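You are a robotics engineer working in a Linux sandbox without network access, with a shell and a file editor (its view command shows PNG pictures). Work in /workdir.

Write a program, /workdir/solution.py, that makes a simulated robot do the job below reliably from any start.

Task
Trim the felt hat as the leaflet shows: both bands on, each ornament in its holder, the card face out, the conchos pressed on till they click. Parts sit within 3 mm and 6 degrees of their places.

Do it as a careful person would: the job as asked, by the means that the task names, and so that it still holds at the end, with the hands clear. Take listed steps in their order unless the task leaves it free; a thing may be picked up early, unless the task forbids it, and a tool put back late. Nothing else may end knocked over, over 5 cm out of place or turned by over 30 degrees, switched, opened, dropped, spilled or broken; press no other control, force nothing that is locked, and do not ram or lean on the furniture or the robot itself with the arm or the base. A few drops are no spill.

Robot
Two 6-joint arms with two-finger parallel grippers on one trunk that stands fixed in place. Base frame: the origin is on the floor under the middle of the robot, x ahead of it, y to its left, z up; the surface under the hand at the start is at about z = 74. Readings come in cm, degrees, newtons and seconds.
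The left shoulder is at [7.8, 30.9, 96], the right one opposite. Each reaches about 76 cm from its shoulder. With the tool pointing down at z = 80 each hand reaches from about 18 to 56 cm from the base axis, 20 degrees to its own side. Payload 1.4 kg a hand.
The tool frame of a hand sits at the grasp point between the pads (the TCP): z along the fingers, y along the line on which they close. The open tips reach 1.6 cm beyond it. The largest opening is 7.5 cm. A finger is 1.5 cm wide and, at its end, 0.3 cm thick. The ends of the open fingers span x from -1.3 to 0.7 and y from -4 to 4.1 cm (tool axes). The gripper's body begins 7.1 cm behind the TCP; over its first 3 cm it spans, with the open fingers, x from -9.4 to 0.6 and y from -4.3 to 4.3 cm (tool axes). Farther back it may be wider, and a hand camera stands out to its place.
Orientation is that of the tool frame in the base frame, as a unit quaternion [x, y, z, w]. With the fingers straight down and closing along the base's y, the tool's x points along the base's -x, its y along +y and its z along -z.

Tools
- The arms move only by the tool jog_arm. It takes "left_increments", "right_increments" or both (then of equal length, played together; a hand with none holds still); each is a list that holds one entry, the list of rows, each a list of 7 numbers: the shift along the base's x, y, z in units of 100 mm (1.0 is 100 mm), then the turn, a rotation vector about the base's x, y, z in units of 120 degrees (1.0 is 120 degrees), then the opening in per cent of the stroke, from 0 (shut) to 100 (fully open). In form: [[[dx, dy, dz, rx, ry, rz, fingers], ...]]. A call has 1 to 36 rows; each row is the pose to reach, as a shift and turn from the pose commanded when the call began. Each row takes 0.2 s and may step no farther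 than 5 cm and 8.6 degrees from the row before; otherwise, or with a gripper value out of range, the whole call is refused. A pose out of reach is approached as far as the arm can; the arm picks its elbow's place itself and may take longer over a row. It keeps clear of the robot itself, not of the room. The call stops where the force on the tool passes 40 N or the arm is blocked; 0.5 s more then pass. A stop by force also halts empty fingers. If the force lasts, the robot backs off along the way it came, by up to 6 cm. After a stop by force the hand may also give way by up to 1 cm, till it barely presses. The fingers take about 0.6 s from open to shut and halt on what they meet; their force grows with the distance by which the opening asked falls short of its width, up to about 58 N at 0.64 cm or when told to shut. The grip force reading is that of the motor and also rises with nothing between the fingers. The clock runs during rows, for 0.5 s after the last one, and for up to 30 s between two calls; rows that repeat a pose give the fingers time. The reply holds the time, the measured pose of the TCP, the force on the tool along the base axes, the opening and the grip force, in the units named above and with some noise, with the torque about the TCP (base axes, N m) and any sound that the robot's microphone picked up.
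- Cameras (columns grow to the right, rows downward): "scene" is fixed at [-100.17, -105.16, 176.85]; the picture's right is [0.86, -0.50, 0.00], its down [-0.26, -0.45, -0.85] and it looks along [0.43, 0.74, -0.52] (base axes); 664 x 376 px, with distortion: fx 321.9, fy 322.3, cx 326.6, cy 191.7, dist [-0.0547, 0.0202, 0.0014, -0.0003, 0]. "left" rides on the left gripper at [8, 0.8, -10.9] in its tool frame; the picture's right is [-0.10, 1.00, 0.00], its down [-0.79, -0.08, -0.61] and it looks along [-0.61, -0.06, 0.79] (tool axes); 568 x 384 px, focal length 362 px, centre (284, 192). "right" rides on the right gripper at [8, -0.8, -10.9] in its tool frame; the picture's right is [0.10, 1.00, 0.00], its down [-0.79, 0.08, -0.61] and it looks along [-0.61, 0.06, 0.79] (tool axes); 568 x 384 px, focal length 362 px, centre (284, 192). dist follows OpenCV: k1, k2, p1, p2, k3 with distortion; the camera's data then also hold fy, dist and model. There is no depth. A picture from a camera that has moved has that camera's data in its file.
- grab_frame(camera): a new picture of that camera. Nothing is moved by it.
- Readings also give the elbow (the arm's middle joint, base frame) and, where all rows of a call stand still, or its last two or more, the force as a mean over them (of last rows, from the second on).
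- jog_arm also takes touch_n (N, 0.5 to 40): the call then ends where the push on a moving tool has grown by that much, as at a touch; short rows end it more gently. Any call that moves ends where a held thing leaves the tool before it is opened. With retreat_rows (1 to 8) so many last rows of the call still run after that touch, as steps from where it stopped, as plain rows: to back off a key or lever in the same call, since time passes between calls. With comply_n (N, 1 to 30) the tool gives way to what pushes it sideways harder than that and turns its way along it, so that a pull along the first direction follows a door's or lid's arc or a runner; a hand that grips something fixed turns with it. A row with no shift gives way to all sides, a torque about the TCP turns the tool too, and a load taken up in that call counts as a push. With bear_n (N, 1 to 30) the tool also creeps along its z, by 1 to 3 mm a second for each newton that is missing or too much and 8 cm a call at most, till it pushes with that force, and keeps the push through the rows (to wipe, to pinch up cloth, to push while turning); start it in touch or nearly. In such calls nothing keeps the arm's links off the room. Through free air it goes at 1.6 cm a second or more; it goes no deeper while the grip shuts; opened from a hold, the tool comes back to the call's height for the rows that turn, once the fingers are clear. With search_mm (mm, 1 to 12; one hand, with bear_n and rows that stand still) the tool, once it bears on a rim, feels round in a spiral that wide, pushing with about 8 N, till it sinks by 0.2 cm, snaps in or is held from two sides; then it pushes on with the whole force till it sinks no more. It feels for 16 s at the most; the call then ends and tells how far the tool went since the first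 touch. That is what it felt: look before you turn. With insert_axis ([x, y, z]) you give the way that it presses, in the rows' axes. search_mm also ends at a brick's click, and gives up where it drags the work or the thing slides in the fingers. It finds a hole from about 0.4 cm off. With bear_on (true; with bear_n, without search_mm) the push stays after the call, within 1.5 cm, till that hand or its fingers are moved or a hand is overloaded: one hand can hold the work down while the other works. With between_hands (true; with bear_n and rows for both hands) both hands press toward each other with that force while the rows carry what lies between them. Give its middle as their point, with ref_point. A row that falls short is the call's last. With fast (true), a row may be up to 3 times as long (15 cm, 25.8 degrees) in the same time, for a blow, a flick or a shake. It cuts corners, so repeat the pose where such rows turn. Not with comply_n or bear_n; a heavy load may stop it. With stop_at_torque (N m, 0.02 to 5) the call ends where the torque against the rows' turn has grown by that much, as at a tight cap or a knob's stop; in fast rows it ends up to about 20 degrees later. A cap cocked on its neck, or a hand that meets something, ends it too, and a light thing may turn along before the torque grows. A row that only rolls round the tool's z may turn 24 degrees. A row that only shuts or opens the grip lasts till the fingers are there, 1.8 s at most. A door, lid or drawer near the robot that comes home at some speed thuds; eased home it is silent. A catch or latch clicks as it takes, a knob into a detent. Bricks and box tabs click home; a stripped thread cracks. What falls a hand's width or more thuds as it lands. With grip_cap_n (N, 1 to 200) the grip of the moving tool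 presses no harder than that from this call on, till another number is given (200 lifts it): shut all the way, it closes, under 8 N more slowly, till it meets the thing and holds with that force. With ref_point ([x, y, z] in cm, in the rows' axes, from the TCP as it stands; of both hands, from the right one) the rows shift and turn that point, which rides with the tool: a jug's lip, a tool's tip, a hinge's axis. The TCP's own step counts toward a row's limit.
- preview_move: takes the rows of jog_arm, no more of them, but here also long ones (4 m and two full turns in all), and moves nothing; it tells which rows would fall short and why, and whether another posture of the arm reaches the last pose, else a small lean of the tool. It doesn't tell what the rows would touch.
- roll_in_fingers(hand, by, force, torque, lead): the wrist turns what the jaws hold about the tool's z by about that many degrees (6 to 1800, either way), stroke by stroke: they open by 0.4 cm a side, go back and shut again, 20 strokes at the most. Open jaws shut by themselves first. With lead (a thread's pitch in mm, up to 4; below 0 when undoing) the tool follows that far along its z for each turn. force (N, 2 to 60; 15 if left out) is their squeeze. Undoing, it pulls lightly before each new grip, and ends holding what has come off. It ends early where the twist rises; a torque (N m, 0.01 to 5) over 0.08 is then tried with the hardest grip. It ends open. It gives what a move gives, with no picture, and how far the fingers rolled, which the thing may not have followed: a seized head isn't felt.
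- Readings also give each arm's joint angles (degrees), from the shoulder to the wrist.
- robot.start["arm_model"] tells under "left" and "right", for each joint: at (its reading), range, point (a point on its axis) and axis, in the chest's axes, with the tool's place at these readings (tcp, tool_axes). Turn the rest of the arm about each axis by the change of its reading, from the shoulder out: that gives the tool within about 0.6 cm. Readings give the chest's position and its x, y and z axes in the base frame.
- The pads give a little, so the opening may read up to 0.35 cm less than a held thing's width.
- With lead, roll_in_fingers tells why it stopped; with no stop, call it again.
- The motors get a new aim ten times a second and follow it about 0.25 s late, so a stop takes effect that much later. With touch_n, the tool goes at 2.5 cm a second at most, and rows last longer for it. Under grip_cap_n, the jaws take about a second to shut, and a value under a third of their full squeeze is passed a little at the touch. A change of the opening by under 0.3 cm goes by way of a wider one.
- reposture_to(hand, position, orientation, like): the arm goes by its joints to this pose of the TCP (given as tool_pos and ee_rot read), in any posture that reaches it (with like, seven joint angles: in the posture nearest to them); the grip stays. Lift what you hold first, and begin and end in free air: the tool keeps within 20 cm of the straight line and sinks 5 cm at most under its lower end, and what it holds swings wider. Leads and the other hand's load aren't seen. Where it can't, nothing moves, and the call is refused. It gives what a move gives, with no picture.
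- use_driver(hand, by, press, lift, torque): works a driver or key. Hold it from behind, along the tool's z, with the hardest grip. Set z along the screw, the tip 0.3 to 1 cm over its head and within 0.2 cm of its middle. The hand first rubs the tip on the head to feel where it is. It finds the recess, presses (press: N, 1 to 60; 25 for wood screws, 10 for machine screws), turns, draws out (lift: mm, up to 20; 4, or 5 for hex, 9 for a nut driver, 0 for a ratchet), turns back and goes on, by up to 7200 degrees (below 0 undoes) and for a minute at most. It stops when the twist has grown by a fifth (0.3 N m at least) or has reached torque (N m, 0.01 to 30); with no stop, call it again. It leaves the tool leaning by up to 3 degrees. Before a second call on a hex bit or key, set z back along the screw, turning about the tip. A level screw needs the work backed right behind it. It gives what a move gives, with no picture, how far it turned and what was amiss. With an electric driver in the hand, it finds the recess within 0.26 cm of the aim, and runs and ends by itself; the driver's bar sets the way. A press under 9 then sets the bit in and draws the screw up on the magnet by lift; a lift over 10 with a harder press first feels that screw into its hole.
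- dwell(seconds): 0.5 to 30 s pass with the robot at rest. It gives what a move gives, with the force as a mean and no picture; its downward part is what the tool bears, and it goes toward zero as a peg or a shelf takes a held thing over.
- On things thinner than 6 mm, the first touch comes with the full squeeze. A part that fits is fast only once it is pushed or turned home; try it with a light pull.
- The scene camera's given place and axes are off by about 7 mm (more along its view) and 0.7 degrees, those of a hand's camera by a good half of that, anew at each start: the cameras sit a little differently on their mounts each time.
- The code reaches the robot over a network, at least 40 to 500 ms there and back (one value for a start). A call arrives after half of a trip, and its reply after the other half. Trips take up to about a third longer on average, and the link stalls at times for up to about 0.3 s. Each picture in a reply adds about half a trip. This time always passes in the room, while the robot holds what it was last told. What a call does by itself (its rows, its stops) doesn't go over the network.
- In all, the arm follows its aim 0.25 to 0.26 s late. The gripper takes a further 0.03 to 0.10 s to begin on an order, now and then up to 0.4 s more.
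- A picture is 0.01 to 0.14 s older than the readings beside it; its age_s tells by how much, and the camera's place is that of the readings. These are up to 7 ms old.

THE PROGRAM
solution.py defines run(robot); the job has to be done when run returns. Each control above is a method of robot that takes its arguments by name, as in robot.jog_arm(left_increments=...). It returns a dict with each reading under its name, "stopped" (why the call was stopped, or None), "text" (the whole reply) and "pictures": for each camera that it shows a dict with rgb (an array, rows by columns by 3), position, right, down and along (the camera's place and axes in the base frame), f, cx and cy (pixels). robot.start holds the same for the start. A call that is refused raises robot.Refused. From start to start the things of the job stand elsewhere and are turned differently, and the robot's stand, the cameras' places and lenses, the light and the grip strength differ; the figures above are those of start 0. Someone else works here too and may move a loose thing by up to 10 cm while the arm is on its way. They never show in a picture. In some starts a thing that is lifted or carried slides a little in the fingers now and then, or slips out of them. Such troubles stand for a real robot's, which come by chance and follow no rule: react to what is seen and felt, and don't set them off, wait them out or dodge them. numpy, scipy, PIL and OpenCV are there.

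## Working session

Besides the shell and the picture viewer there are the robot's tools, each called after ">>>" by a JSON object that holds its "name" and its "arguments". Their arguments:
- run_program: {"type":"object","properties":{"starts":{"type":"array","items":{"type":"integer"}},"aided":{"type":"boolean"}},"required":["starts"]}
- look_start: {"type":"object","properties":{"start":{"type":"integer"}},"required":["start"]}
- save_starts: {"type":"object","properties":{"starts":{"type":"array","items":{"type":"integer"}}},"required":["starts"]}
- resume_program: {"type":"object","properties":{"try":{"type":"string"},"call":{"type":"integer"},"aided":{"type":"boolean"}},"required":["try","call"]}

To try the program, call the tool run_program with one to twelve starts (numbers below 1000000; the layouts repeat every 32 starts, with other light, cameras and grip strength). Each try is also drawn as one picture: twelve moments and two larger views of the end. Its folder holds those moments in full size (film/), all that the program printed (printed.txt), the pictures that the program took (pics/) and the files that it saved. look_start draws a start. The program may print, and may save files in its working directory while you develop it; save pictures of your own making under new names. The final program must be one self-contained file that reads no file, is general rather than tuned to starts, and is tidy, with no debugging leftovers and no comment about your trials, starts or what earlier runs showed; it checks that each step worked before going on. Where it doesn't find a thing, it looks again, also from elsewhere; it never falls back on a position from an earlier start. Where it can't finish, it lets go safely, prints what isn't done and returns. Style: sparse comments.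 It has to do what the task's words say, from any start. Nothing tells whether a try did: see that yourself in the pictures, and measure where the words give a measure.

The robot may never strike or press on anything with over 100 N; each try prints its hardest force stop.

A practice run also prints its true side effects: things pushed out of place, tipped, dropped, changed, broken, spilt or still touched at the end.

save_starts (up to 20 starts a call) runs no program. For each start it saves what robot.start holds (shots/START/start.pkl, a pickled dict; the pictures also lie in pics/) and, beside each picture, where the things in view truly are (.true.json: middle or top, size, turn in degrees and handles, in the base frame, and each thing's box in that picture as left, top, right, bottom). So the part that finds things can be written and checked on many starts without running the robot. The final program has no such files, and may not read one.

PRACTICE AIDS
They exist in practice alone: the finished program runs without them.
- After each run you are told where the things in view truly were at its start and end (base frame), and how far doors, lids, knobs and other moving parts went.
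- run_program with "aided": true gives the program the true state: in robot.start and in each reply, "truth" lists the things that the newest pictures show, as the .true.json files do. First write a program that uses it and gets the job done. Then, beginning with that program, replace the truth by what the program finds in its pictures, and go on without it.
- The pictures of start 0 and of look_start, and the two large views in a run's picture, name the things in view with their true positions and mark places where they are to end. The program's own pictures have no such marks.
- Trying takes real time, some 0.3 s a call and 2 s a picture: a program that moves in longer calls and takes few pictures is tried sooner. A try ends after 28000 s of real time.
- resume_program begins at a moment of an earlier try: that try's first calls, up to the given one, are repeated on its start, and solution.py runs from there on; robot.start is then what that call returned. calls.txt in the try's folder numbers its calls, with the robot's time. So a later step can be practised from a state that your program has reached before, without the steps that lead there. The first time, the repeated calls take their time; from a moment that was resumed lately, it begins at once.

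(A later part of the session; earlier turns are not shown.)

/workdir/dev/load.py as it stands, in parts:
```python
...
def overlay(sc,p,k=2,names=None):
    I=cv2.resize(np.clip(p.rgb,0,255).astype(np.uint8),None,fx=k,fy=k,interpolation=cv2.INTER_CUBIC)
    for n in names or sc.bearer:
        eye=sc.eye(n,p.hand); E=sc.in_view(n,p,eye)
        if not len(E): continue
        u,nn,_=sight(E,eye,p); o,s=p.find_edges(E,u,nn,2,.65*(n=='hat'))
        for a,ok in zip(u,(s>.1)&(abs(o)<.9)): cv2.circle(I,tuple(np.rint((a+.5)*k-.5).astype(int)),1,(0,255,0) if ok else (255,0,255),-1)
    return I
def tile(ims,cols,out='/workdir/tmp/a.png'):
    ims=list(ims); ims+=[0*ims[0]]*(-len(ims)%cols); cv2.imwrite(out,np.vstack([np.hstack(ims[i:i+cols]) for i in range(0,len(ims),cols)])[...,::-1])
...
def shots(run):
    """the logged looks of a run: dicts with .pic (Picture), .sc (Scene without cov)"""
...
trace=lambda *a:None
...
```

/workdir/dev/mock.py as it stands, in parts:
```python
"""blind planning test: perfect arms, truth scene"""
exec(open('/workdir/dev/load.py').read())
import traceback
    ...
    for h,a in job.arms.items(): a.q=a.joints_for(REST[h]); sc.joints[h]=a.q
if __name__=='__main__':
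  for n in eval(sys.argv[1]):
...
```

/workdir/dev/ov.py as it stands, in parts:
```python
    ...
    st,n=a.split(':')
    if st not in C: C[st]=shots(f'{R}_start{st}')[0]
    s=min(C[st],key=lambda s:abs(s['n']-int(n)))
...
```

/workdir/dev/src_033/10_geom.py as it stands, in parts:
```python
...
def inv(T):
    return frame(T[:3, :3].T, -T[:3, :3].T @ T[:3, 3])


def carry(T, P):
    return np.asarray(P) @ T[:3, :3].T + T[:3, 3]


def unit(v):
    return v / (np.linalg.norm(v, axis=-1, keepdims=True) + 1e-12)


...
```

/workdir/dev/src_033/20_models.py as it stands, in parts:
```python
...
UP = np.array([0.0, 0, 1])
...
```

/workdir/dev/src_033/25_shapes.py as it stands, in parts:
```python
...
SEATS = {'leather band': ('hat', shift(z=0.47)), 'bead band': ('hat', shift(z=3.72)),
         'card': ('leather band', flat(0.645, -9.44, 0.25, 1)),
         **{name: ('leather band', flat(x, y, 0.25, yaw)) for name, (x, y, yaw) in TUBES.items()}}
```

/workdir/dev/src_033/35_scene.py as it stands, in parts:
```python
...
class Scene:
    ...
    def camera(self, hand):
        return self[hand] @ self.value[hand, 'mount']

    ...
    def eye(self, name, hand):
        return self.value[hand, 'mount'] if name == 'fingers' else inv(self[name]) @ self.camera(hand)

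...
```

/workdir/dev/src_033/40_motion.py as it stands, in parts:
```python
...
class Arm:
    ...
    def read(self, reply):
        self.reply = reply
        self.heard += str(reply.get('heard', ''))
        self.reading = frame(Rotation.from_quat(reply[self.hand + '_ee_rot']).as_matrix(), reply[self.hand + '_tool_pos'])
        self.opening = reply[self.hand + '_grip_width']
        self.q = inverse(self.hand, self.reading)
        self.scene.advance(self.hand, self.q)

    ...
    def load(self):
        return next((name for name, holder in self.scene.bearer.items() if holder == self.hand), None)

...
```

```bash
cd /workdir && cat dev/src/20_models.py
```

```text
# ---------------------------------------------------------------- edge models

COLOUR = dict(table=(150, 108, 75), felt=(105, 95, 100), wood=(220, 180, 120), shade=(120, 85, 35),
              hat=(205, 180, 130), binding=(180, 138, 95), stud=(130, 90, 15), rim=(150, 95, 70),
              leather=(50, 24, 15), bore=(50, 28, 5), brass=(200, 160, 60), tube=(150, 90, 20),
              bead=(50, 180, 170), silver=(130, 115, 105), finger=(30, 30, 30), paper=(235, 230, 222),
              quill=(215, 205, 185), red=(165, 30, 30), teal=(25, 105, 100), pheasant=(120, 65, 25),
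              stalk=(65, 65, 20), flower=(215, 180, 30), star=(160, 105, 20), heart=(195, 80, 120),
              daisy=(60, 110, 175), ground=(np.nan,) * 3)
UP = np.array([0.0, 0, 1])
STEM = 0.19
TUBES = {'pheasant': (-10.49, -2.84, -17.7), 'teal': (-8.86, -5.66, -12.6), 'red': (-6.41, -7.77, -8.3),
         'flower': (-3.52, -9.06, -4), 'star': (6.18, -7.92, 7.4), 'heart': (9.02, -5.47, 12.7),
         'daisy': (10.66, -2.29, 18.4)}
STUDS = np.array([(12.92, -4.44), (13.83, 0), (12.92, 4.44)])


def edge(P, T, left, right, facing=(0, 0, 0), also=(0, 0, 0), radius=0, weight=1):
    """Rows of point, tangent, left and right colour, two normals that must face the camera, a rod's radius, weight."""
    parts = np.broadcast_arrays(*map(np.atleast_2d, (P, unit(np.array(T, float)), COLOUR[left], COLOUR[right], facing, also)))
    return np.c_[np.hstack(parts), np.tile((radius, weight), (len(parts[0]), 1))]


def oval(a, b, z, n, x=0, y=0):
    t = (np.arange(n) + 0.5) * 2 * np.pi / n
    return np.c_[x + a * np.cos(t), y + b * np.sin(t), z + 0 * t], unit(np.c_[-a * np.sin(t), b * np.cos(t), 0 * t])


def line(points, n):
    points = np.array(points, float)
    steps = np.diff(points, axis=0)
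    along = ((np.arange(n) + 0.5) / n)[:, None, None]
    return (points[:-1] + along * steps).reshape(-1, 3), unit(np.tile(steps, (n, 1)))


def sided(P, T, left, right, side):
    """A level edge that shows only from its right (1) or its left (-1)."""
    return edge(P, T, left, right, side * np.cross(T, UP))


def rod(P, T, radius, colour, ground='ground'):
    return np.vstack([edge(P, sign * np.array(T), colour, ground, radius=radius) for sign in (1, -1)])


def ball(centre, radius, colour, n, lower_half=False):
    T = oval(1, 1, 0, n)[1]
    if lower_half:
        return edge(centre, T, colour, 'ground', 0.25 * np.cross(T, UP), radius=radius)
    return rod(centre, unit(T + np.outer(np.arange(n) % 2, UP)), radius, colour)


def crease(P, a, b, colour):
    """Where two faces with the normals a and b meet; it is an outline if just one of them shows."""
    return np.vstack([edge(P, np.cross(m, n), colour, 'ground', 30 * np.array(m), -30 * np.array(n)) for m, n in ((a, b), (b, a))])


def upright(outline):
    return [(x, 0, z) for x, z in outline]


def plate(outline, half, colour, n):
    P, T = line(upright(outline), n)
    return np.vstack([crease(P + (0, side * half, 0), (0, side, 0), np.cross(T, (0, -1, 0)), colour) for side in (1, -1)])


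def stem(top):
    """Stems mirror their ground or lie in shade, so their edges may have any contrast."""
    return np.r_[rod(*line([(0, 0, 0.5), (0, 0, top)], 10), STEM, 'ground'), rod((0, 0, 0.25), UP, 0.15, 'ground'),
                 ball((0, 0, 0.1), 0.1, 'ground', 16, True)]


def board_edges(top):
    return np.r_[
        edge(*line([(-11.72, 9, 0.86), (-11.72, -14.25, 0.86), (11.72, -14.25, 0.86), (11.72, 9, 0.86)], 20), 'felt', 'wood'),
        sided(*line([(-12.5, 9, 0.8), (-12.5, -15, 0.8), (12.5, -15, 0.8), (12.5, 9, 0.8)], 20), 'wood', 'table', -1),
        sided(*line([(10.7, 10.56, 0.86), (-10.7, 10.56, 0.86)], 20), 'felt', 'shade', -1),
        sided(*line([(10.7, 10.56, top), (-10.7, 10.56, top)], 10), 'shade', 'wood', -1),
        edge(*line([(10.7, 13.01, top), (-10.7, 13.01, top)], 20), 'wood', 'table', (0, -1, -0.5))]


def curl(y):
    y = np.minimum(np.abs(y) / 14.41, 1)
    return 0.46 + 0.12 * y ** 2 + 1.15 * y ** 4 + 0.11 * y ** 8


def hat_edges(a=15.97, b=14.41, c=0.07, d=0.26, z=-0.25):
    P = oval(a, b, 0, 100)[0]
    P[:, 2] = curl(P[:, 1])
    T = np.roll(P, -1, 0) - np.roll(P, 1, 0)
    studs = [edge(*oval(0.56, 0.56, 0.56, 10, x, y), 'ground', 'ground') for x, y in STUDS]
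    return np.vstack([edge(P, T, 'hat', 'binding', weight=0.2), *studs,
                      edge(P[::2] * (1 + c / a, 1 + d / b, 1) + (0, 0, z), T[::2], 'binding', 'table', radius=0.1, weight=0.2)])


def placed(edges, T):
    edges = edges.copy()
    edges[:, :3] = carry(T, edges[:, :3])
    for k in (3, 12, 15):
        edges[:, k:k + 3] = edges[:, k:k + 3] @ T[:3, :3].T
    return edges


def pocket_edges(w=2.29, i=1.99, s=0.145, f=0.38, lz=0.19, fz=1.79, bz=2.44):
    rows = [edge(*line([(-2.1, s, bz), (2.1, s, bz)], 8), 'rim', 'leather', (0, -1, 0.35)),
            sided(*line([(-2.1, -f, fz), (2.1, -f, fz)], 8), 'rim', 'leather', 1),
            edge(*line([(-1.9, -s, fz), (1.9, -s, fz)], 8), 'leather', 'rim', (0, -1, 0.35)),
            crease(line([(-2.1, -f, fz), (2.1, -f, fz)], 8)[0], UP, (0, -1, 0), 'rim'),
            crease(line([(-2.1, -f, lz), (2.1, -f, lz)], 8)[0], -UP, (0, -1, 0), 'leather')]
    for side in (1, -1):
        for x, z, span, colours in ((w, bz, (0.25, 0.75), ('rim', 'leather')), (w, fz, (-0.3, 0.1), ('rim', 'leather')),
                                    (i, fz, (-0.08, 0.08), ('leather', 'rim'))):
            rows.append(sided(*line([(x * side, y, z) for y in span[::side]], 3), *colours, 1))
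        rows += [crease(line([(w * side, -f, 0.3), (w * side, -f, 1.5)], 4)[0], (0, -1, 0), (side, 0, 0), 'leather'),
                 crease(line([(w * side, -f, lz), (w * side, 0.4, lz)], 3)[0], -UP, (side, 0, 0), 'leather')]
    return np.vstack(rows)


def leather_edges(px=0.645, py=-9.44, pa=1, tr=0.5, tb=0.18, br=0.34, tz=2.8, **pocket):
    rows = [sided(*oval(9.52, 8.16, 2.87, 70), 'leather', 'rim', -1),
            sided(*oval(9.52, 8.16, 2.87, 50), 'ground', 'rim', 1),
            sided(*oval(9.9, 8.54, 2.87, 50), 'rim', 'ground', -1),
            sided(*oval(9.82, 8.46, 0, 40), 'ground', 'leather', -1),
            placed(pocket_edges(**pocket), flat(px, py, 0, pa))]
    for x, y, _ in TUBES.values():
        P, T = oval(tr, tr, tb, 8, x, y)
        rows += [edge(*oval(br, br, tz, 10, x, y), 'bore', 'brass'), edge(P, T, 'tube', 'ground', 0.3 * np.cross(T, UP)),
                 rod(*line([(x, y, 0.3), (x, y, 2.5)], 4), tr, 'tube')]
    return np.vstack(rows)


def bead_edges(r=0.34, a=9.97, b=8.59, e=0.035):
    t = np.radians(np.arange(0, 360, 5))
    t += e * np.sin(2 * t)
    P, T = np.c_[a * np.cos(t), b * np.sin(t), 0 * t], unit(np.c_[-a * np.sin(t), b * np.cos(t), 0 * t])
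    silver = np.arange(72) % 6 == 0
    joints = [edge(P[silver] + 0.42 * side * T[silver] + 0.1 * across * np.cross(T[silver], UP), side * np.cross(T[silver], UP), 'bead', 'silver')
              for side in (1, -1) for across in (1, -1)]
    return np.vstack([rod(P[~silver], T[~silver], r, 'bead'), *joints])


def feather_edges(colour, length):
    t, width = (0.04, 0.1, 0.2, 0.35, 0.5, 0.65, 0.8, 0.92, 1), (0.55, 0.8, 1.05, 1.22, 1.24, 1.12, 0.85, 0.5, 0.1)
    half = np.c_[width, 3.7 + (length - 3.7) * np.array(t)]
    vane = plate(np.r_[half, half[::-1] * (-1, 1)], 0.06, colour, 2)
    shaft = rod(*line([(0, 0, 4.2), (0, 0, length)], 14), 0.09, 'quill', colour)
    shafts = [np.c_[shaft[:, :12], np.tile((0, 0.6 * side, 0), (len(shaft), 1)), shaft[:, 15:]] for side in (1, -1)]
    return np.r_[vane, *shafts, stem(3.7)]


def rosette(points, outer, inner):
    k = np.arange(2 * points + 1)
    r, t = np.where(k % 2, inner, outer), k * np.pi / points
    return np.c_[-r * np.sin(t), 6.65 + r * np.cos(t)]


def heart():
    half = np.array([(0, 5.6), (0.45, 6.05), (0.9, 6.55), (1.03, 7), (0.85, 7.35), (0.5, 7.42), (0.15, 7.2)])
    return np.r_[half, half[::-1] * (-1, 1)]


def card_edges():
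    rows = [plate([(-1.9, 0), (1.9, 0), (1.9, 6), (-1.9, 6), (-1.9, 0)], 0.05, 'ground', 8)]
    rows += [crease([(1.9 * side, 0, 0)] * 3, (0, 0, -1), (side, 0, 0), 'paper') for side in (1, -1)]
    for x, z, w, h, n in ((0, 3, 1.03, 1.4, 5), (-1.35, 5.42, 0.2, 0.28, 1)):
        P, T = line(upright([(x, z - h), (x + w, z), (x, z + h), (x - w, z), (x, z - h)]), n)
        rows.append(edge(P - (0, 0.05, 0), T, 'red', 'paper', (0, -0.6, 0)))
    return np.vstack(rows)


def concho_edges(r=1.2, h=0.6, s=0.55, z=0.85):
    return np.r_[edge(*oval(s, s, z, 20), 'bead', 'silver', UP), sided(*oval(r, r, h, 24), 'ground', 'ground', -1),
                 sided(*oval(r, r, 0, 24), 'ground', 'ground', 1)]


def leaflet_edges():
    return edge(*line([(-21, -2, 21), (-21, -9.6, 0.1), (21, -9.6, 0.1), (21, -2, 21)], 30), 'paper', 'ground', (0, -1, 0.3))


def finger_edges(opening):
    outline = [(0.79, 0.16, 1.16), (0.81, 0.62, -1.5), (0.84, 2.06, -5)]
    back = [(-3.48, 0, -2.5), (-0.39, -0.15, 0.96), (0.79, -0.11, 1.16)]
    rows = []
    for side in (1, -1):
        for points, n in ((outline, 10), ([back[2], outline[0]], 3), (back, 6))[:3 if opening > 5 else 2]:
            points = (np.array(points) + (0, opening / 2, 0)) * (1, side, 1)
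            rows.append(edge(*line(points[::-side], n), 'finger', 'felt'))
    return np.vstack(rows)
```

```bash
cd /workdir && export OMP_NUM_THREADS=1 && cat > dev/zoom.py <<'E'
exec(open('/workdir/dev/load.py').read())
# usage: start:n ... -> zoomed raw + overlay around the tool tip
R=os.environ.get('R','033'); C={}; out=[]; out2=[]; k=int(os.environ.get('K',4)); x0,y0,w,h=eval(os.environ.get('B','237,30,100,110'))
for a in sys.argv[1:]:
    st,n=a.split(':')
    if st not in C: C[st]=shots(f'{R}_start{st}')[0]
    s=min(C[st],key=lambda s:abs(s['n']-int(n)))
    for o,I in ((out,cv2.resize(s['data']['rgb'],None,fx=k,fy=k,interpolation=cv2.INTER_CUBIC)),(out2,overlay(s['sc'],s['pic'],k))):
        I=np.ascontiguousarray(I[y0*k:(y0+h)*k,x0*k:(x0+w)*k]); cv2.putText(I,'%s:%d'%(st,s['n']),(3,14),0,.55,(0,255,0),2); o.append(I)
tile(out+out2,len(out))
E
python3 dev/zoom.py 184:549 184:553 184:557 184:580 184:587
```

```text
(no output)
```

View /workdir/tmp/a.png

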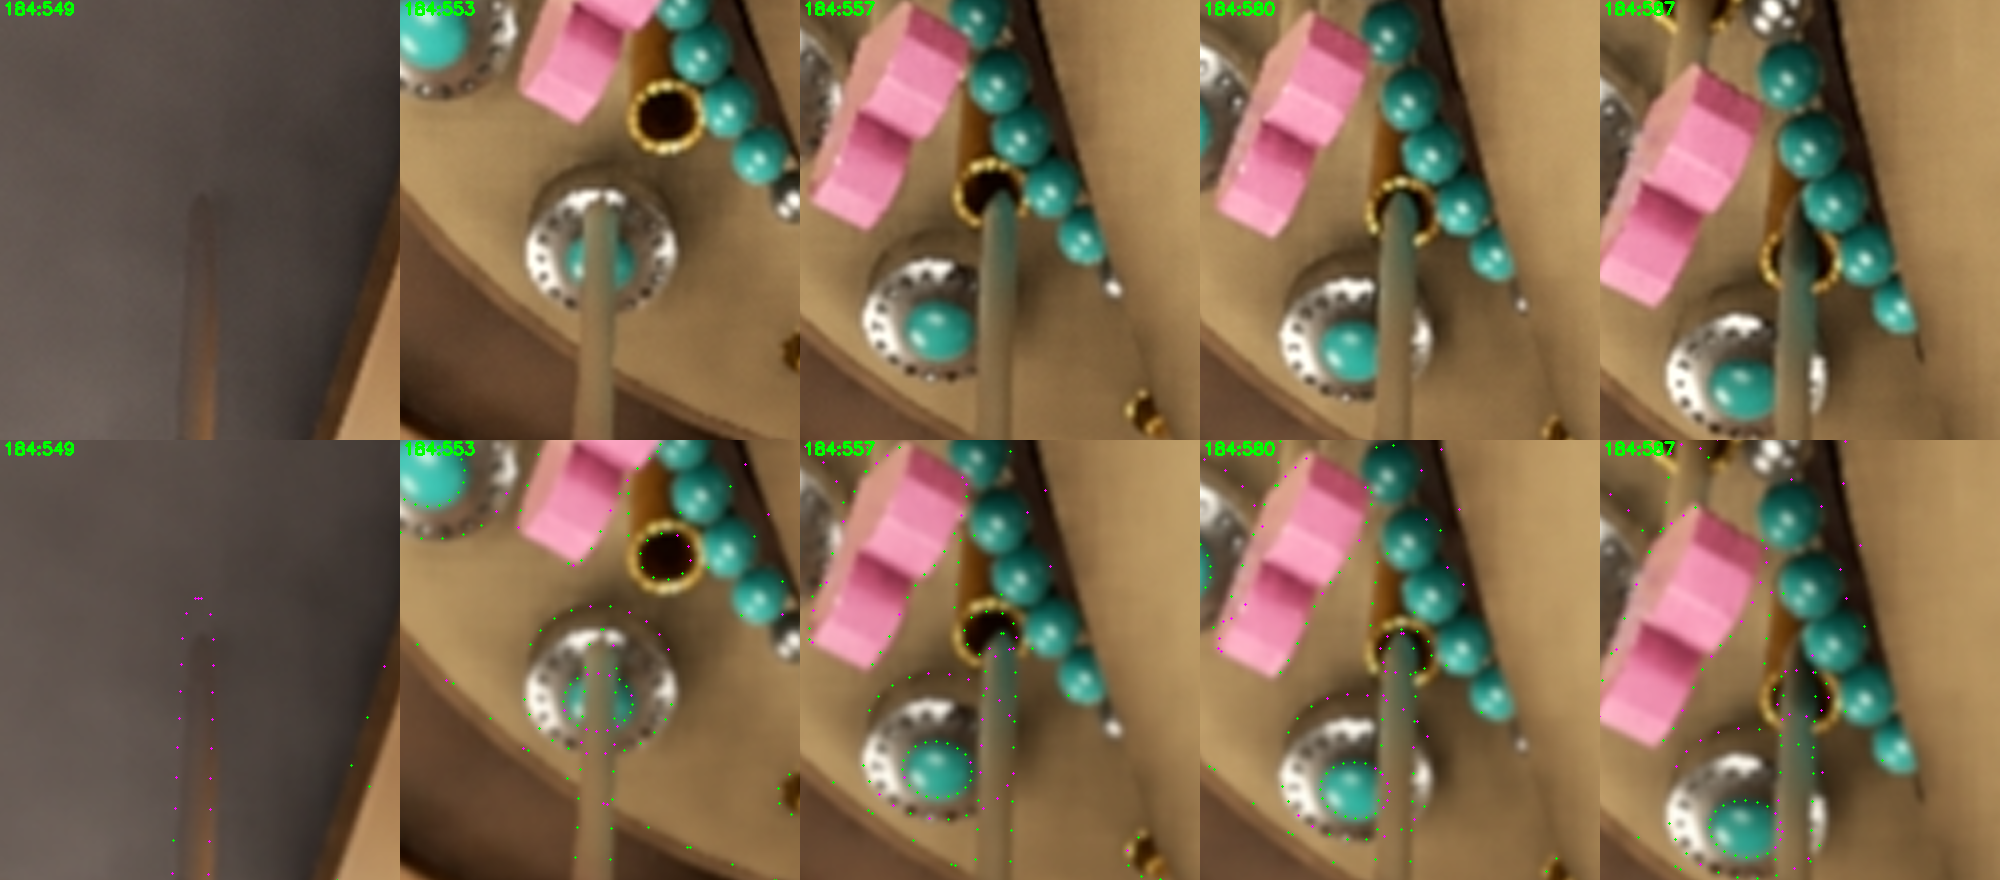

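```bash
cd /workdir && export OMP_NUM_THREADS=1 && cat dev/src/10_geom.py && ls runs | tr '\n' ' '
```

```text
"""Trim the felt hat: both bands, the card, three conchos, three picks, the feathers and the flower.

Lengths are in cm and angles in degrees. Each thing has an edge model. One Kalman filter fits these
to the hand cameras' pictures, and with them the arms' joint offsets and the cameras' mounts.
"""
import itertools

import cv2
import numpy as np
from scipy.sparse.csgraph import dijkstra
from scipy.spatial.transform import Rotation

TABLE = 74.0
HANDS = ('left', 'right')
DOWN = np.diag([-1.0, 1, -1, 1])


# ---------------------------------------------------------------- frames

def shift(x=0.0, y=0.0, z=0.0):
    T = np.eye(4)
    T[:3, 3] = x, y, z
    return T


def turn(axis, angle):
    i, j = {'x': (1, 2), 'y': (2, 0), 'z': (0, 1)}[axis]
    c, s = np.cos(np.radians(angle)), np.sin(np.radians(angle))
    T = np.eye(4)
    T[i, i], T[i, j], T[j, i], T[j, j] = c, -s, s, c
    return T


def frame(R, p):
    T = shift(*p)
    T[:3, :3] = R
    return T


def screw(d):
    return frame(cv2.Rodrigues(np.radians(d[3:]))[0], d[:3])


def gap(A, B):
    """Shift and rotation vector from pose B to pose A, in the axes that both are given in."""
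    return np.r_[A[:3, 3] - B[:3, 3], Rotation.from_matrix(A[:3, :3] @ B[:3, :3].T).as_rotvec(degrees=True)]


def moved(T, d):
    return shift(*(T[:3, 3] + d[:3])) @ screw(np.r_[0, 0, 0, d[3:]]) @ frame(T[:3, :3], (0, 0, 0))


def inv(T):
    return frame(T[:3, :3].T, -T[:3, :3].T @ T[:3, 3])


def carry(T, P):
    return np.asarray(P) @ T[:3, :3].T + T[:3, 3]


def unit(v):
    return v / (np.linalg.norm(v, axis=-1, keepdims=True) + 1e-12)


def heading(T):
    return np.degrees(np.arctan2(T[1, 0], T[0, 0]))


def wrap(angle):
    return (angle + 180) % 360 - 180


def flat(x, y, z, yaw):
    return shift(x, y, z) @ turn('z', yaw)


def aim(p, yaw=0.0, pitch=0.0):
    """A tool pose pointing down; its camera looks along yaw, and pitch lifts the fingers that way."""
    return flat(*p, yaw) @ turn('y', -pitch) @ DOWN


# ---------------------------------------------------------------- arm

BASE = {'left': np.array([6.0, 30, 96]), 'right': np.array([6.0, -30, 96])}
UPPER, FORE, BEND, WRIST = 26.4, np.hypot(24.5, 6), np.degrees(np.arctan2(6, 24.5)), 7.4
HAND = np.array([4.4, 0, 16.63])
LOWEST = np.array([-69, -88, 22, -88, -88, -118])
HIGHEST = np.array([69, 118, 172, 88, 88, 118])


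def links(hand, q):
    """Frames of the shoulder, the elbow, the two wrist joints and the tool."""
    shoulder = flat(*BASE[hand], q[0]) @ shift(x=2) @ turn('y', q[1])
    elbow = shoulder @ shift(z=UPPER) @ turn('y', q[2])
    wrist = elbow @ turn('y', -BEND) @ shift(z=FORE) @ turn('y', BEND + q[3])
    palm = wrist @ shift(z=WRIST) @ turn('y', -180) @ turn('x', q[4]) @ turn('z', q[5]) @ DOWN
    return shoulder, elbow, wrist, palm, palm @ shift(*HAND)


def forward(hand, q):
    return links(hand, q)[-1]


def inverse(hand, T):
    palm = T[:3, 3] - T[:3, :3] @ HAND - BASE[hand]
    swing = np.degrees(np.arctan2(palm[1], palm[0]))
    R = (turn('z', -swing) @ T @ DOWN)[:3, :3]
    pitch, roll, spin = np.degrees([np.arctan2(R[0, 2], R[2, 2]), np.arcsin(np.clip(-R[1, 2], -1, 1)),
                                    np.arctan2(R[1, 0], R[1, 1])])
    x = np.hypot(*palm[:2]) - 2 + WRIST * np.sin(np.radians(pitch))
    z = palm[2] + WRIST * np.cos(np.radians(pitch))
    cosine = (x * x + z * z - UPPER ** 2 - FORE ** 2) / (2 * UPPER * FORE)
    if abs(cosine) > 1:
        return None
    bend = np.arccos(cosine)
    lift = np.degrees(np.arctan2(x, z) - np.arctan2(FORE * np.sin(bend), UPPER + FORE * np.cos(bend)))
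    fold = np.degrees(bend) + BEND
    return np.array([swing, lift, fold, pitch + 180 - lift - fold, roll, spin])


def slack(q):
    return -99 if q is None else min((q - LOWEST).min(), (HIGHEST - q).min())

003_start11 004_start3 005_start3 006_start19 006_start2 006_start30 007_start1 007_start2 007_start3 008_start0 008_start1 008_start10 008_start11 008_start2 008_start3 008_start37 008_start4 008_start6 008_start7 008_start8 008_start9 009_start2 009_start3 010_start1 011_start10 011_start7 012_start7 013_start0 014_start7 015_start3 015_start7 016_start7 017_start7 018_start7 019_start36 019_start7 020_start7 021_start7 022_start7 023_start7 024_start7 025_start3 025_start30 025_start7 025_start8 026_start1 027_start1 028_start2 028_start3 028_start30 028_start32 028_start38 028_start41 028_start44 028_start46 028_start49 028_start52 028_start53 028_start57 029_start33 029_start42 029_start43 029_start64 029_start73 029_start84 029_start85 029_start89 030_start10 030_start9 031_start33 031_start42 031_start73 031_start89 032_start128 032_start134 032_start145 032_start148 033_start166 033_start169 033_start171 033_start172 033_start174 033_start175 033_start180 033_start181 033_start183 033_start184 033_start185 033_start190 
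```

```bash
cd /workdir && export OMP_NUM_THREADS=1 && cat dev/src/30_vision.py; sed -n '/^def hat_solid/,$p' dev/src/25_shapes.py | head -120
```

```text
# ---------------------------------------------------------------- vision

class Picture:
    def __init__(self, hand, data, q, opening):
        self.hand, self.q, self.opening = hand, q, opening
        self.focal, self.centre = data['f'], np.array([data['cx'], data['cy']]) - 0.5
        self.rgb = cv2.GaussianBlur(np.asarray(data['rgb'], np.float32), (0, 0), 0.6)
        self.backdrop = cv2.medianBlur(np.ascontiguousarray(data['rgb'], np.uint8), 21)
        self.size = np.array(self.rgb.shape[1::-1])
        self.slopes, self.free = {}, None

    def project(self, Q):
        return Q[..., :2] / np.maximum(Q[..., 2:], 1) * self.focal + self.centre

    def look_up(self, image, u):
        u = np.clip(np.rint(u).astype(int), 0, self.size - 1)
        return image[u[..., 1], u[..., 0]]

    def turquoise_spots(self):
        """Centres and radii of the round turquoise patches."""
        red, green, blue = np.moveaxis(np.log(self.rgb + 10), 2, 0)
        mask = ((green + blue) / 2 - red > 0.3) & (blue - green < 0.25) & (green - blue < 0.5)
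        _, _, stats, centres = cv2.connectedComponentsWithStats(mask[:330].astype(np.uint8))
        return [(centre, np.sqrt(area / np.pi)) for (_, _, w, h, area), centre in zip(stats[1:], centres[1:])
                if area > max(12, 0.5 * w * h) and max(w, h) < 2.2 * min(w, h)]

    def response(self, edges, u, normal, blur):
        """How well the blurred picture's slopes at the pixels u agree with these edges."""
        if blur not in self.slopes:
            smooth = cv2.GaussianBlur(np.log(self.rgb + 10), (0, 0), blur)
            self.slopes[blur] = np.stack([cv2.Sobel(smooth, -1, 1, 0), cv2.Sobel(smooth, -1, 0, 1)], 2) * blur / 3.2
        side = np.where(np.isnan(edges[:, 6:7]), -6, 6)
        ground = self.look_up(self.backdrop, (u[:1] if u.ndim > normal.ndim else u) + side * normal)
        slopes = self.look_up(self.slopes[blur], u)
        across = slopes[..., 0, :] * normal[..., :1] + slopes[..., 1, :] * normal[..., 1:]
        along = slopes[..., 0, :] * normal[..., 1:] - slopes[..., 1, :] * normal[..., :1]
        any_contrast = np.isnan(edges[:, 6:12]).all(1)
        expected = np.where(any_contrast[:, None], unit(across), contrast(edges, ground, ground))
        value = (across * expected).sum(-1) - 0.5 * np.abs((along * expected).sum(-1))
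        return np.where(any_contrast, 0.3 * np.tanh(value / 0.15), np.clip(value, -0.2, 0.4))

    def find_edges(self, edges, u, normal, reach, floor=0):
        """Offset along each normal to the nearest strong edge of the expected colours, and its strength."""
        steps = np.arange(-reach - 2, reach + 3.0)
        at = (u + steps[:, None, None] * normal).astype(np.float32)
        profile = cv2.remap(self.rgb, at[..., 0], at[..., 1], cv2.INTER_LINEAR, borderMode=cv2.BORDER_REPLICATE)
        profile = np.maximum(profile, floor * profile.max(0))
        level = cv2.blur(profile, (1, 7))[2:-2] + 10
        rise, expected = profile[2:] - profile[:-2], contrast(edges, profile[:-4], profile[4:])
        before, here, after = ((rise[k:len(rise) - 2 + k] / level * expected).sum(2) for k in range(3))
        strength = here * (here >= before) * (here >= after) * likeness(edges, profile[:-4], profile[4:])
        best = (strength * np.exp(-0.5 * (steps[2:-2, None] / (0.7 * reach)) ** 2)).argmax(0)
        a, b, c, strength = (x[best, np.arange(len(u))] for x in (before, here, after, strength))
        return steps[2:-2][best] + np.clip(0.5 * (a - c) / np.minimum(a - 2 * b + c, -1e-6), -0.5, 0.5), strength


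def hue(rgb):
    logs = np.log(rgb + 10.0)
    return logs - logs.mean(-1, keepdims=True)


def contrast(edges, left, right):
    """The direction in which the log colour changes over each edge; the picture's colours stand in for the ground."""
    left, right = (np.where(np.isnan(own), seen, own) for own, seen in ((edges[:, 6:9], left), (edges[:, 9:12], right)))
    change = np.log((right + 10.0) / (left + 10.0))
    return unit(change - 0.5 * np.isnan(edges[:, 6:12]).any(1, keepdims=True) * change.mean(-1, keepdims=True))


def likeness(edges, left, right):
    """For outlines against the ground: whether the inner side is nearer to the thing's hue than the outer one."""
    flipped = np.isnan(edges[:, 6:7])
    own = hue(np.where(flipped, edges[:, 9:12], edges[:, 6:9]))
    inner, outer = (np.linalg.norm(hue(np.where(flipped, b, a)) - own, axis=-1) for a, b in ((left, right), (right, left)))
    return np.where(np.isnan(edges[:, 6]) != np.isnan(edges[:, 9]), np.exp(-(inner / (0.45 + 0.6 * outer)) ** 4), 1)


def sight(edges, eye, picture):
    """For a camera at the pose eye in a model's frame: its edge points' pixels, normals and Jacobians."""
    P, T = edges[:, :3], edges[:, 3:6]
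    P = P + edges[:, 18:19] * unit(np.cross(P - eye[:3, 3], T))
    Q = carry(inv(eye), P)
    depth = np.maximum(Q[:, 2:], 1)
    G = np.stack([eye[:3, k] - Q[:, k:k + 1] / depth * eye[:3, 2] for k in (0, 1)], 1) * (picture.focal / depth)[:, None]
    tangent = unit((G * T[:, None]).sum(2))
    J = np.concatenate([G, np.radians(np.cross(P[:, None], G))], 2)
    return picture.project(Q), np.c_[-tangent[:, 1], tangent[:, 0]], J


def faces(edges, ray):
    return np.all([((normal * ray).sum(-1) > 0.12) | ~normal.any(1) for normal in (edges[:, 12:15], edges[:, 15:18])], 0)

def hat_solid(P):
    taper = np.interp(P[..., 2], (0.5, 9, 10, 10.7, 11.2), (0, 0.9, 1.05, 1.4, 2))
    return np.minimum(slab(off_oval(P, 16.1, 14.7), P, 0, curl(P[..., 1])), slab(off_oval(P, 9.7, 8.35) + taper, P, 0, 11.2))


def board_solid(top):
    return lambda P: np.minimum(box(P, (-12.5, -15, 0), (12.5, 15, 0.85)), box(P, (-11.7, 10.55, 0), (11.7, 13, top)))


def pick_board_solid(P):
    Q = np.abs(P - (0, -4.5, 0))
    blocks = np.minimum(box(Q, (7.6, -1, 0), (11.7, 0.55, 1.7)), box(Q, (-1, 6.2, 0), (0.55, 10.3, 1.7)))
    return np.minimum(board_solid(3.0)(P), blocks)


def leather_solid(P):
    tubes = np.min([np.hypot(P[..., 0] - x, P[..., 1] - y) for x, y, _ in TUBES.values()], 0) - 0.55
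    wall = np.abs(off_oval(P, 10.01, 8.65) + 0.105 * np.clip(P[..., 2], 0, 3)) - 0.19
    return np.minimum(slab(np.minimum(wall, tubes), P, 0, 2.8), box(P, (-1.67, -9.78, 0.2), (2.87, -8.6, 2.3)))


def bead_solid(P):
    return np.hypot(off_oval(P, 9.97, 8.61), P[..., 2]) - 0.4


def ornament_solid(neck, width, depth, length):
    return lambda P: np.minimum(box(P, (-width, -depth, neck), (width, depth, length)),
                                slab(np.hypot(P[..., 0], P[..., 1]) - 0.08, P, 0, neck))


def concho_solid(P):
    return slab(np.hypot(P[..., 0], P[..., 1]) - 1.2, P, 0, 0.8)


def leaflet_solid(P):
    lean = (np.abs(P[..., 1]) - 9.7) * 0.94 + P[..., 2] * 0.34
    return np.maximum(np.maximum(lean, np.abs(P[..., 0]) - 21), P[..., 2] - 26.5)


def robot_solid(P):
    """The platform and the shoulders, with the margin that the robot keeps from them."""
    shoulders = slab(np.hypot(P[..., 0] - 6, np.abs(P[..., 1]) - 30) - 6, P, 0, 103)
    return np.minimum(box(P, (-30, -38, 79.5), (14, 38, 85)), shoulders) - 2.6


class Kind:
    """A thing's edges, its solid, balls that stand for it while it is carried, and the edge points that prove it."""

    def __init__(self, edges, solid, points=((0, 0, 0),), radius=0.2, enough=40):
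        self.edges, self.solid, self.enough = edges, solid, enough
        self.balls = np.c_[points, np.full(len(points), radius)]
        self.middle = (edges[:, :3].min(0) + edges[:, :3].max(0)) / 2
        self.extent = np.linalg.norm(edges[:, :3] - self.middle, axis=1).max() + 1.5


def ornament(edges, neck, width, depth, length):
    points = [(x, 0, z) for z in np.arange(0.2, length, 0.9) for x in ((0,) if z < neck else (0.2 - width, 0, width - 0.2))]
    kind = Kind(np.vstack(edges), ornament_solid(neck, width, depth, length), points, enough=14)
    kind.neck, kind.depth, kind.length = neck, depth, length
    return kind


FEATHERS = {'red': 13.2, 'teal': 14.3, 'pheasant': 15.6}
PICKS = {'star': rosette(5, 1.17, 0.62), 'heart': heart(), 'daisy': rosette(8, 1.08, 0.85)}
CONCHOS = ('concho 1', 'concho 2', 'concho 3')
KINDS = {
    'hat': Kind(hat_edges(), hat_solid),
    'leather band': Kind(leather_edges(), leather_solid,
                         np.r_[oval(10, 8.65, 0.2, 24)[0], [(1.03 * x, 1.03 * y, 0.4) for x, y, _ in TUBES.values()]]),
    'bead band': Kind(bead_edges(), bead_solid, oval(9.97, 8.61, 0, 24)[0], 0.4),
    'feather board': Kind(board_edges(3.82), board_solid(3.8)),
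    'pick board': Kind(board_edges(3.02), pick_board_solid),
    'leaflet': Kind(leaflet_edges(), leaflet_solid, enough=25),
    'card': ornament([card_edges()], 0, 1.9, 0.05, 6),
    'flower': ornament([ball((0, 0, 10), 1.08, 'flower', 10), stem(8.8)], 9, 1.05, 1.05, 11),
    **{name: ornament([feather_edges(name, length)], 4.2, 1.2, 0.1, length) for name, length in FEATHERS.items()},
    **{name: ornament([plate(outline, 0.28, name, 2), stem(5.5)], 5.7, 1.05, 0.3, outline[:, 1].max())
       for name, outline in PICKS.items()},
    **{name: Kind(concho_edges(), concho_solid, oval(0.8, 0.8, 0.4, 6)[0], 0.4, 10)
       for name in CONCHOS}}
RACKS = {'red': ('feather board', -8.7), 'pheasant': ('feather board', -2.9), 'flower': ('feather board', 2.9),
         'teal': ('feather board', 8.7), 'card': ('pick board', -8.7), 'heart': ('pick board', -2.9),
         'daisy': ('pick board', 2.9), 'star': ('pick board', 8.7)}
SEATS = {'leather band': ('hat', shift(z=0.47)), 'bead band': ('hat', shift(z=3.72)),
         'card': ('leather band', flat(0.645, -9.44, 0.25, 1)),
         **{name: ('leather band', flat(x, y, 0.25, yaw)) for name, (x, y, yaw) in TUBES.items()}}
```

```bash
cd /workdir && export OMP_NUM_THREADS=1 && cat > dev/rim0.py <<'E'
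exec(open('/workdir/dev/load.py').read())
import re
D=[]
for run in sorted(glob.glob('/workdir/runs/02[589]_*')+glob.glob('/workdir/runs/03[0-9]_*')):
    if not os.path.exists(run+'/trace.txt'): continue
    lines=open(run+'/trace.txt').read().splitlines()
    want=[(int(m.group(1)),m.group(2),l) for l in lines if (m:=re.match(r'\[(\d+) \d+s\] in (\w+) ',l))]
    if not want: continue
    try: S,L=shots(os.path.basename(run))
    except Exception as e: print(run,e); continue
    for n,name,l in want:
        s=[s for s in S if s['n']<=n][-1]; before=[t for t in S if t['n']<s['n']][-1]
        sc=s['sc']; seat=sc['leather band']@SEATS[name][1]
        D.append(dict(run=os.path.basename(run),n=n,name=name,line=l,rgb=s['data']['rgb'],f=s['pic'].focal,c=s['pic'].centre,eye=inv(seat)@sc.camera(s['hand']),held=inv(seat)@sc[name]))
    print(run,len(want),flush=True)
pickle.dump(D,open('/workdir/tmp/rims.pkl','wb'))
E
timeout 560 python3 dev/rim0.py | tail -40
```

```text
/workdir/runs/028_start2 7
/workdir/runs/028_start3 7
/workdir/runs/028_start32 7
/workdir/runs/028_start41 7
/workdir/runs/028_start44 7
/workdir/runs/028_start49 7
/workdir/runs/028_start57 6
/workdir/runs/032_start128 7
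/workdir/runs/032_start145 7
/workdir/runs/032_start148 6
/workdir/runs/033_start166 7
/workdir/runs/033_start169 7
/workdir/runs/033_start172 7
/workdir/runs/033_start174 7
/workdir/runs/033_start175 7
/workdir/runs/033_start180 6
/workdir/runs/033_start181 7
/workdir/runs/033_start183 7
/workdir/runs/033_start184 7
/workdir/runs/033_start185 7
/workdir/runs/033_start190 7
```

```bash
cd /workdir && export OMP_NUM_THREADS=1 && cat > dev/rim1.py <<'E'
exec(open('/workdir/dev/load.py').read())
D=pickle.load(open('/workdir/tmp/rims.pkl','rb'))
def patch(d,k=48,r=0.9):
    way=unit(d['eye'][:3,3]*(1,1,0)); side=np.cross(way,UP)
    a,b=np.mgrid[r:-r:-1/k,-r:r:1/k]
    P=a[...,None]*way+b[...,None]*side+2.55*UP
    Q=carry(inv(d['eye']),P); u=(Q[...,:2]/Q[...,2:]*d['f']+d['c']).astype(np.float32)
    return cv2.remap(d['rgb'],u[...,0],u[...,1],cv2.INTER_CUBIC)
if __name__=='__main__':
  ims=[]
  for d in sorted(D,key=lambda d:d['name']):
    I=patch(d); cv2.putText(I,d['run'].split('start')[1],(0,10),0,.35,(255,255,255),1); ims.append(I)
  tile(ims,21)
E
python3 dev/rim1.py
```

```text
(no output)
```

View /workdir/tmp/a.png

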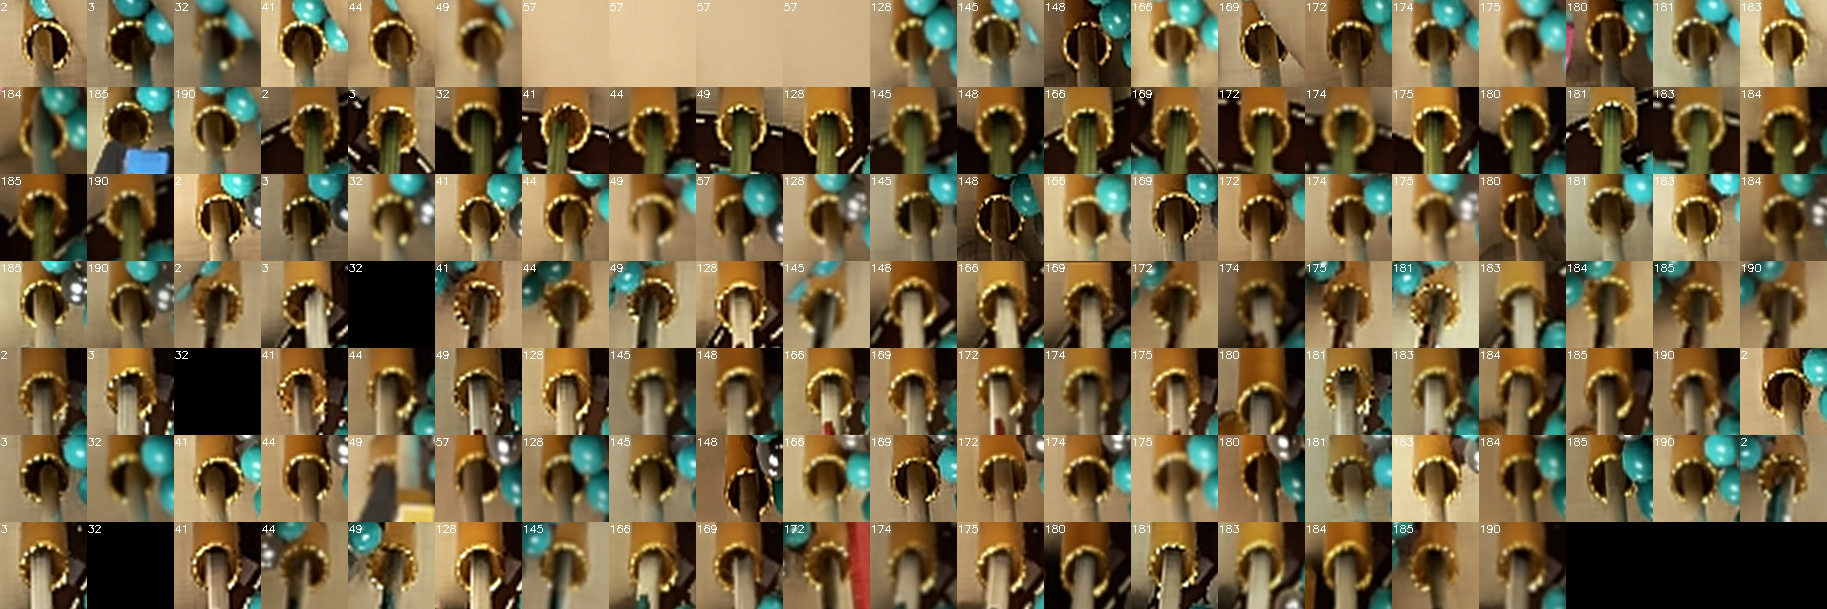

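```bash
cd /workdir && export OMP_NUM_THREADS=1 && cat > dev/rim2.py <<'E'
exec(open('/workdir/dev/load.py').read())
D=pickle.load(open('/workdir/tmp/rims.pkl','rb'))
def rim(d):
    rgb=cv2.GaussianBlur(d['rgb'].astype(np.float32),(0,0),.6)
    way=np.arctan2(d['eye'][1,3],d['eye'][0,3])
    r,t=np.meshgrid(np.arange(.12,.75,.04),way+np.radians(np.arange(-180,180,6)))
    best=None
    for dx,dy in itertools.product(np.arange(-.16,.17,.08),repeat=2):
        P=np.stack([dx+r*np.cos(t),dy+r*np.sin(t),2.55+0*r],2)
        Q=carry(inv(d['eye']),P); u=(Q[...,:2]/Q[...,2:]*d['f']+d['c']).astype(np.float32)
        I=np.log(cv2.remap(rgb,u[...,0],u[...,1],cv2.INTER_LINEAR)[...,:2].mean(2)+20)
        I=cv2.blur(np.r_[I[-3:],I,I[:3]],(1,7))[3:-3]
        crest=I[:,6:10].max(1); ridge=crest-np.maximum(I[:,1:5].min(1),I[:,11:].min(1))
        fit=(I[:,7:9].mean(1)-I[:,3:5].mean(1)).mean()+ridge.mean()
        if best is None or fit>best[0]: best=(fit,ridge,dx,dy,crest-I[:,1:5].min(1))
    return best
rows=[]
for d in D:
    if d['run'].endswith(('57','start32')): continue
    fit,ridge,dx,dy,inner=rim(d)
    rows.append((ridge[25:36].min(),np.roll(ridge,30)[23:38].min(),inner[25:36].min(),fit,dx,dy,d['run'],d['name']))
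for r in sorted(rows)[:14]: print(np.round(r[:6],2),r[6:])
print()
for r in sorted(rows,key=lambda r:-r[1])[:10]: print(np.round(r[:6],2),r[6:])
print()
for r in sorted(rows,key=lambda r:r[2])[:10]: print(np.round(r[:6],2),r[6:])
E
python3 dev/rim2.py
```

```text
[-0.4  -0.05  0.4   0.71 -0.08  0.  ] ('033_start180', 'star')
[-0.24  0.    0.12  0.69  0.08  0.08] ('033_start184', 'daisy')
[-0.2  -0.07  1.18  0.73  0.    0.16] ('028_start3', 'heart')
[-0.15 -0.01  0.42  0.5   0.    0.08] ('032_start145', 'heart')
[-0.13 -0.14 -0.13  0.37 -0.16  0.16] ('032_start148', 'star')
[-0.06 -0.18  0.74  0.62  0.   -0.08] ('033_start174', 'daisy')
[-0.06 -0.04  0.6   0.42  0.    0.  ] ('028_start2', 'teal')
[-0.04 -0.03  0.73  0.53  0.    0.08] ('028_start2', 'heart')
[-0.04 -0.11  0.08  0.38  0.08  0.16] ('028_start49', 'teal')
[-0.03 -0.12  0.7   0.35  0.   -0.08] ('033_start181', 'pheasant')
[-0.02 -0.24  0.77  0.68  0.    0.  ] ('028_start41', 'heart')
[-0.01 -0.03  1.02  0.72  0.   -0.08] ('028_start2', 'star')
[-0.01  0.09  1.05  0.75 -0.08 -0.08] ('028_start3', 'pheasant')
[ 0.   -0.06  0.82  0.61  0.08 -0.08] ('033_start190', 'star')

[0.16 0.16 1.23 1.18 0.   0.  ] ('028_start44', 'flower')
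[ 0.21  0.15  1.58  1.34 -0.08  0.  ] ('032_start148', 'flower')
[ 0.05  0.14  1.4   1.24 -0.16  0.  ] ('033_start180', 'flower')
[0.07 0.14 0.99 1.05 0.   0.  ] ('032_start128', 'flower')
[ 0.23  0.13  1.1   1.19 -0.08  0.  ] ('033_start172', 'flower')
[ 0.13  0.12  0.99  1.14  0.   -0.08] ('028_start41', 'flower')
[ 0.17  0.11  1.32  1.22  0.   -0.08] ('028_start3', 'flower')
[0.12 0.11 1.2  1.03 0.   0.  ] ('033_start166', 'flower')
[ 0.24  0.11  1.39  1.25  0.   -0.08] ('033_start174', 'flower')
[ 0.11  0.1   1.44  1.17 -0.08  0.  ] ('033_start175', 'flower')

[-0.13 -0.14 -0.13  0.37 -0.16  0.16] ('032_start148', 'star')
[-0.04 -0.11  0.08  0.38  0.08  0.16] ('028_start49', 'teal')
[-0.24  0.    0.12  0.69  0.08  0.08] ('033_start184', 'daisy')
[ 0.08 -0.07  0.33  0.81  0.    0.  ] ('033_start180', 'heart')
[-0.4  -0.05  0.4   0.71 -0.08  0.  ] ('033_start180', 'star')
[-0.15 -0.01  0.42  0.5   0.    0.08] ('032_start145', 'heart')
[0.06 0.02 0.43 0.45 0.   0.  ] ('033_start174', 'teal')
[0.2  0.03 0.44 0.5  0.   0.08] ('033_start175', 'teal')
[ 0.05 -0.16  0.44  0.32  0.    0.  ] ('033_start181', 'star')
[ 0.35 -0.03  0.44  0.73  0.    0.  ] ('033_start185', 'star')
```

```bash
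cd /workdir && export OMP_NUM_THREADS=1 && cat > dev/rim2.py <<'E'
exec(open('/workdir/dev/load.py').read())
D=pickle.load(open('/workdir/tmp/rims.pkl','rb'))
def rim(d):
    rgb=cv2.GaussianBlur(d['rgb'].astype(np.float32),(0,0),.6); eye=d['eye']
    r,t=np.meshgrid((.18,.26,.38,.46),np.arctan2(eye[1,3],eye[0,3])+np.radians(np.arange(-90,270,6)))
    steps=[]
    for dx,dy in itertools.product(np.arange(-.3,.31,.05),repeat=2):
        Q=carry(inv(eye),np.stack([dx+r*np.cos(t),dy+r*np.sin(t),2.55+0*r],2)); u=(Q[...,:2]/Q[...,2:]*d['f']+d['c']).astype(np.float32)
        I=cv2.blur(np.log(cv2.remap(rgb[...,0],u[...,0],u[...,1],cv2.INTER_LINEAR)+20),(1,5))
        steps.append((I[:,2:].mean(1)-I[:,:2].mean(1),dx,dy))
    return max(steps,key=lambda s:np.minimum(s[0],.6).sum())
rows=[]
for d in D:
    if d['run'].endswith(('57','start32')): continue
    s,dx,dy=rim(d)
    rows.append((s[10:21].min(),s[38:53].min(),np.median(s),dx,dy,d['run'],d['name']))
for r in sorted(rows)[:12]: print(np.round(r[:5],2),r[5:])
print()
for r in sorted(rows,key=lambda r:-r[1])[:10]: print(np.round(r[:5],2),r[5:])
print()
for r in sorted(rows,key=lambda r:r[2])[:10]: print(np.round(r[:5],2),r[5:])
E
python3 dev/rim2.py
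```

```text
[-0.15 -0.    0.3   0.3   0.2 ] ('032_start148', 'star')
[0.02 0.43 0.44 0.05 0.3 ] ('033_start190', 'heart')
[ 0.02  0.09  0.32  0.05 -0.  ] ('032_start148', 'daisy')
[0.05 0.22 0.38 0.1  0.25] ('028_start2', 'heart')
[ 0.07  0.04  0.36 -0.   -0.  ] ('033_start180', 'heart')
[ 0.09 -0.12  0.6  -0.   -0.15] ('033_start185', 'star')
[0.1  0.41 0.47 0.1  0.2 ] ('033_start166', 'heart')
[ 0.12  0.28  0.4  -0.    0.1 ] ('033_start184', 'daisy')
[ 0.16  0.41  0.45 -0.    0.2 ] ('032_start145', 'star')
[ 0.19  0.01  0.37 -0.   -0.  ] ('032_start128', 'daisy')
[ 0.19  0.07  0.43 -0.   -0.  ] ('033_start184', 'star')
[0.2  0.43 0.6  0.05 0.25] ('033_start172', 'heart')

[0.02 0.43 0.44 0.05 0.3 ] ('033_start190', 'heart')
[0.2  0.43 0.6  0.05 0.25] ('033_start172', 'heart')
[ 0.21  0.43  0.47 -0.    0.25] ('033_start185', 'heart')
[0.1  0.41 0.47 0.1  0.2 ] ('033_start166', 'heart')
[ 0.16  0.41  0.45 -0.    0.2 ] ('032_start145', 'star')
[ 0.56  0.38  0.49 -0.1  -0.1 ] ('028_start3', 'pheasant')
[ 0.53  0.36  0.62 -0.    0.15] ('028_start3', 'heart')
[ 0.22  0.35  0.39 -0.05  0.3 ] ('033_start172', 'star')
[ 0.7   0.35  0.65 -0.3  -0.05] ('028_start2', 'flower')
[ 0.77  0.34  0.73  0.05 -0.15] ('028_start3', 'flower')

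[ 0.72 -0.15  0.18 -0.1  -0.  ] ('032_start148', 'red')
[ 0.42 -0.08  0.18 -0.    0.05] ('033_start175', 'teal')
[ 0.67 -0.34  0.18 -0.1  -0.05] ('033_start183', 'teal')
[ 0.55 -0.02  0.19 -0.05  0.05] ('033_start166', 'teal')
[ 0.39 -0.04  0.2  -0.05 -0.  ] ('033_start174', 'teal')
[ 0.59 -0.18  0.2  -0.05 -0.05] ('033_start184', 'red')
[ 0.65 -0.34  0.25 -0.1   0.1 ] ('033_start166', 'red')
[ 0.7  -0.3   0.25 -0.15 -0.  ] ('033_start172', 'red')
[ 0.22 -0.12  0.25 -0.1  -0.1 ] ('032_start128', 'pheasant')
[ 0.87 -0.26  0.26  0.3  -0.  ] ('033_start180', 'red')
```

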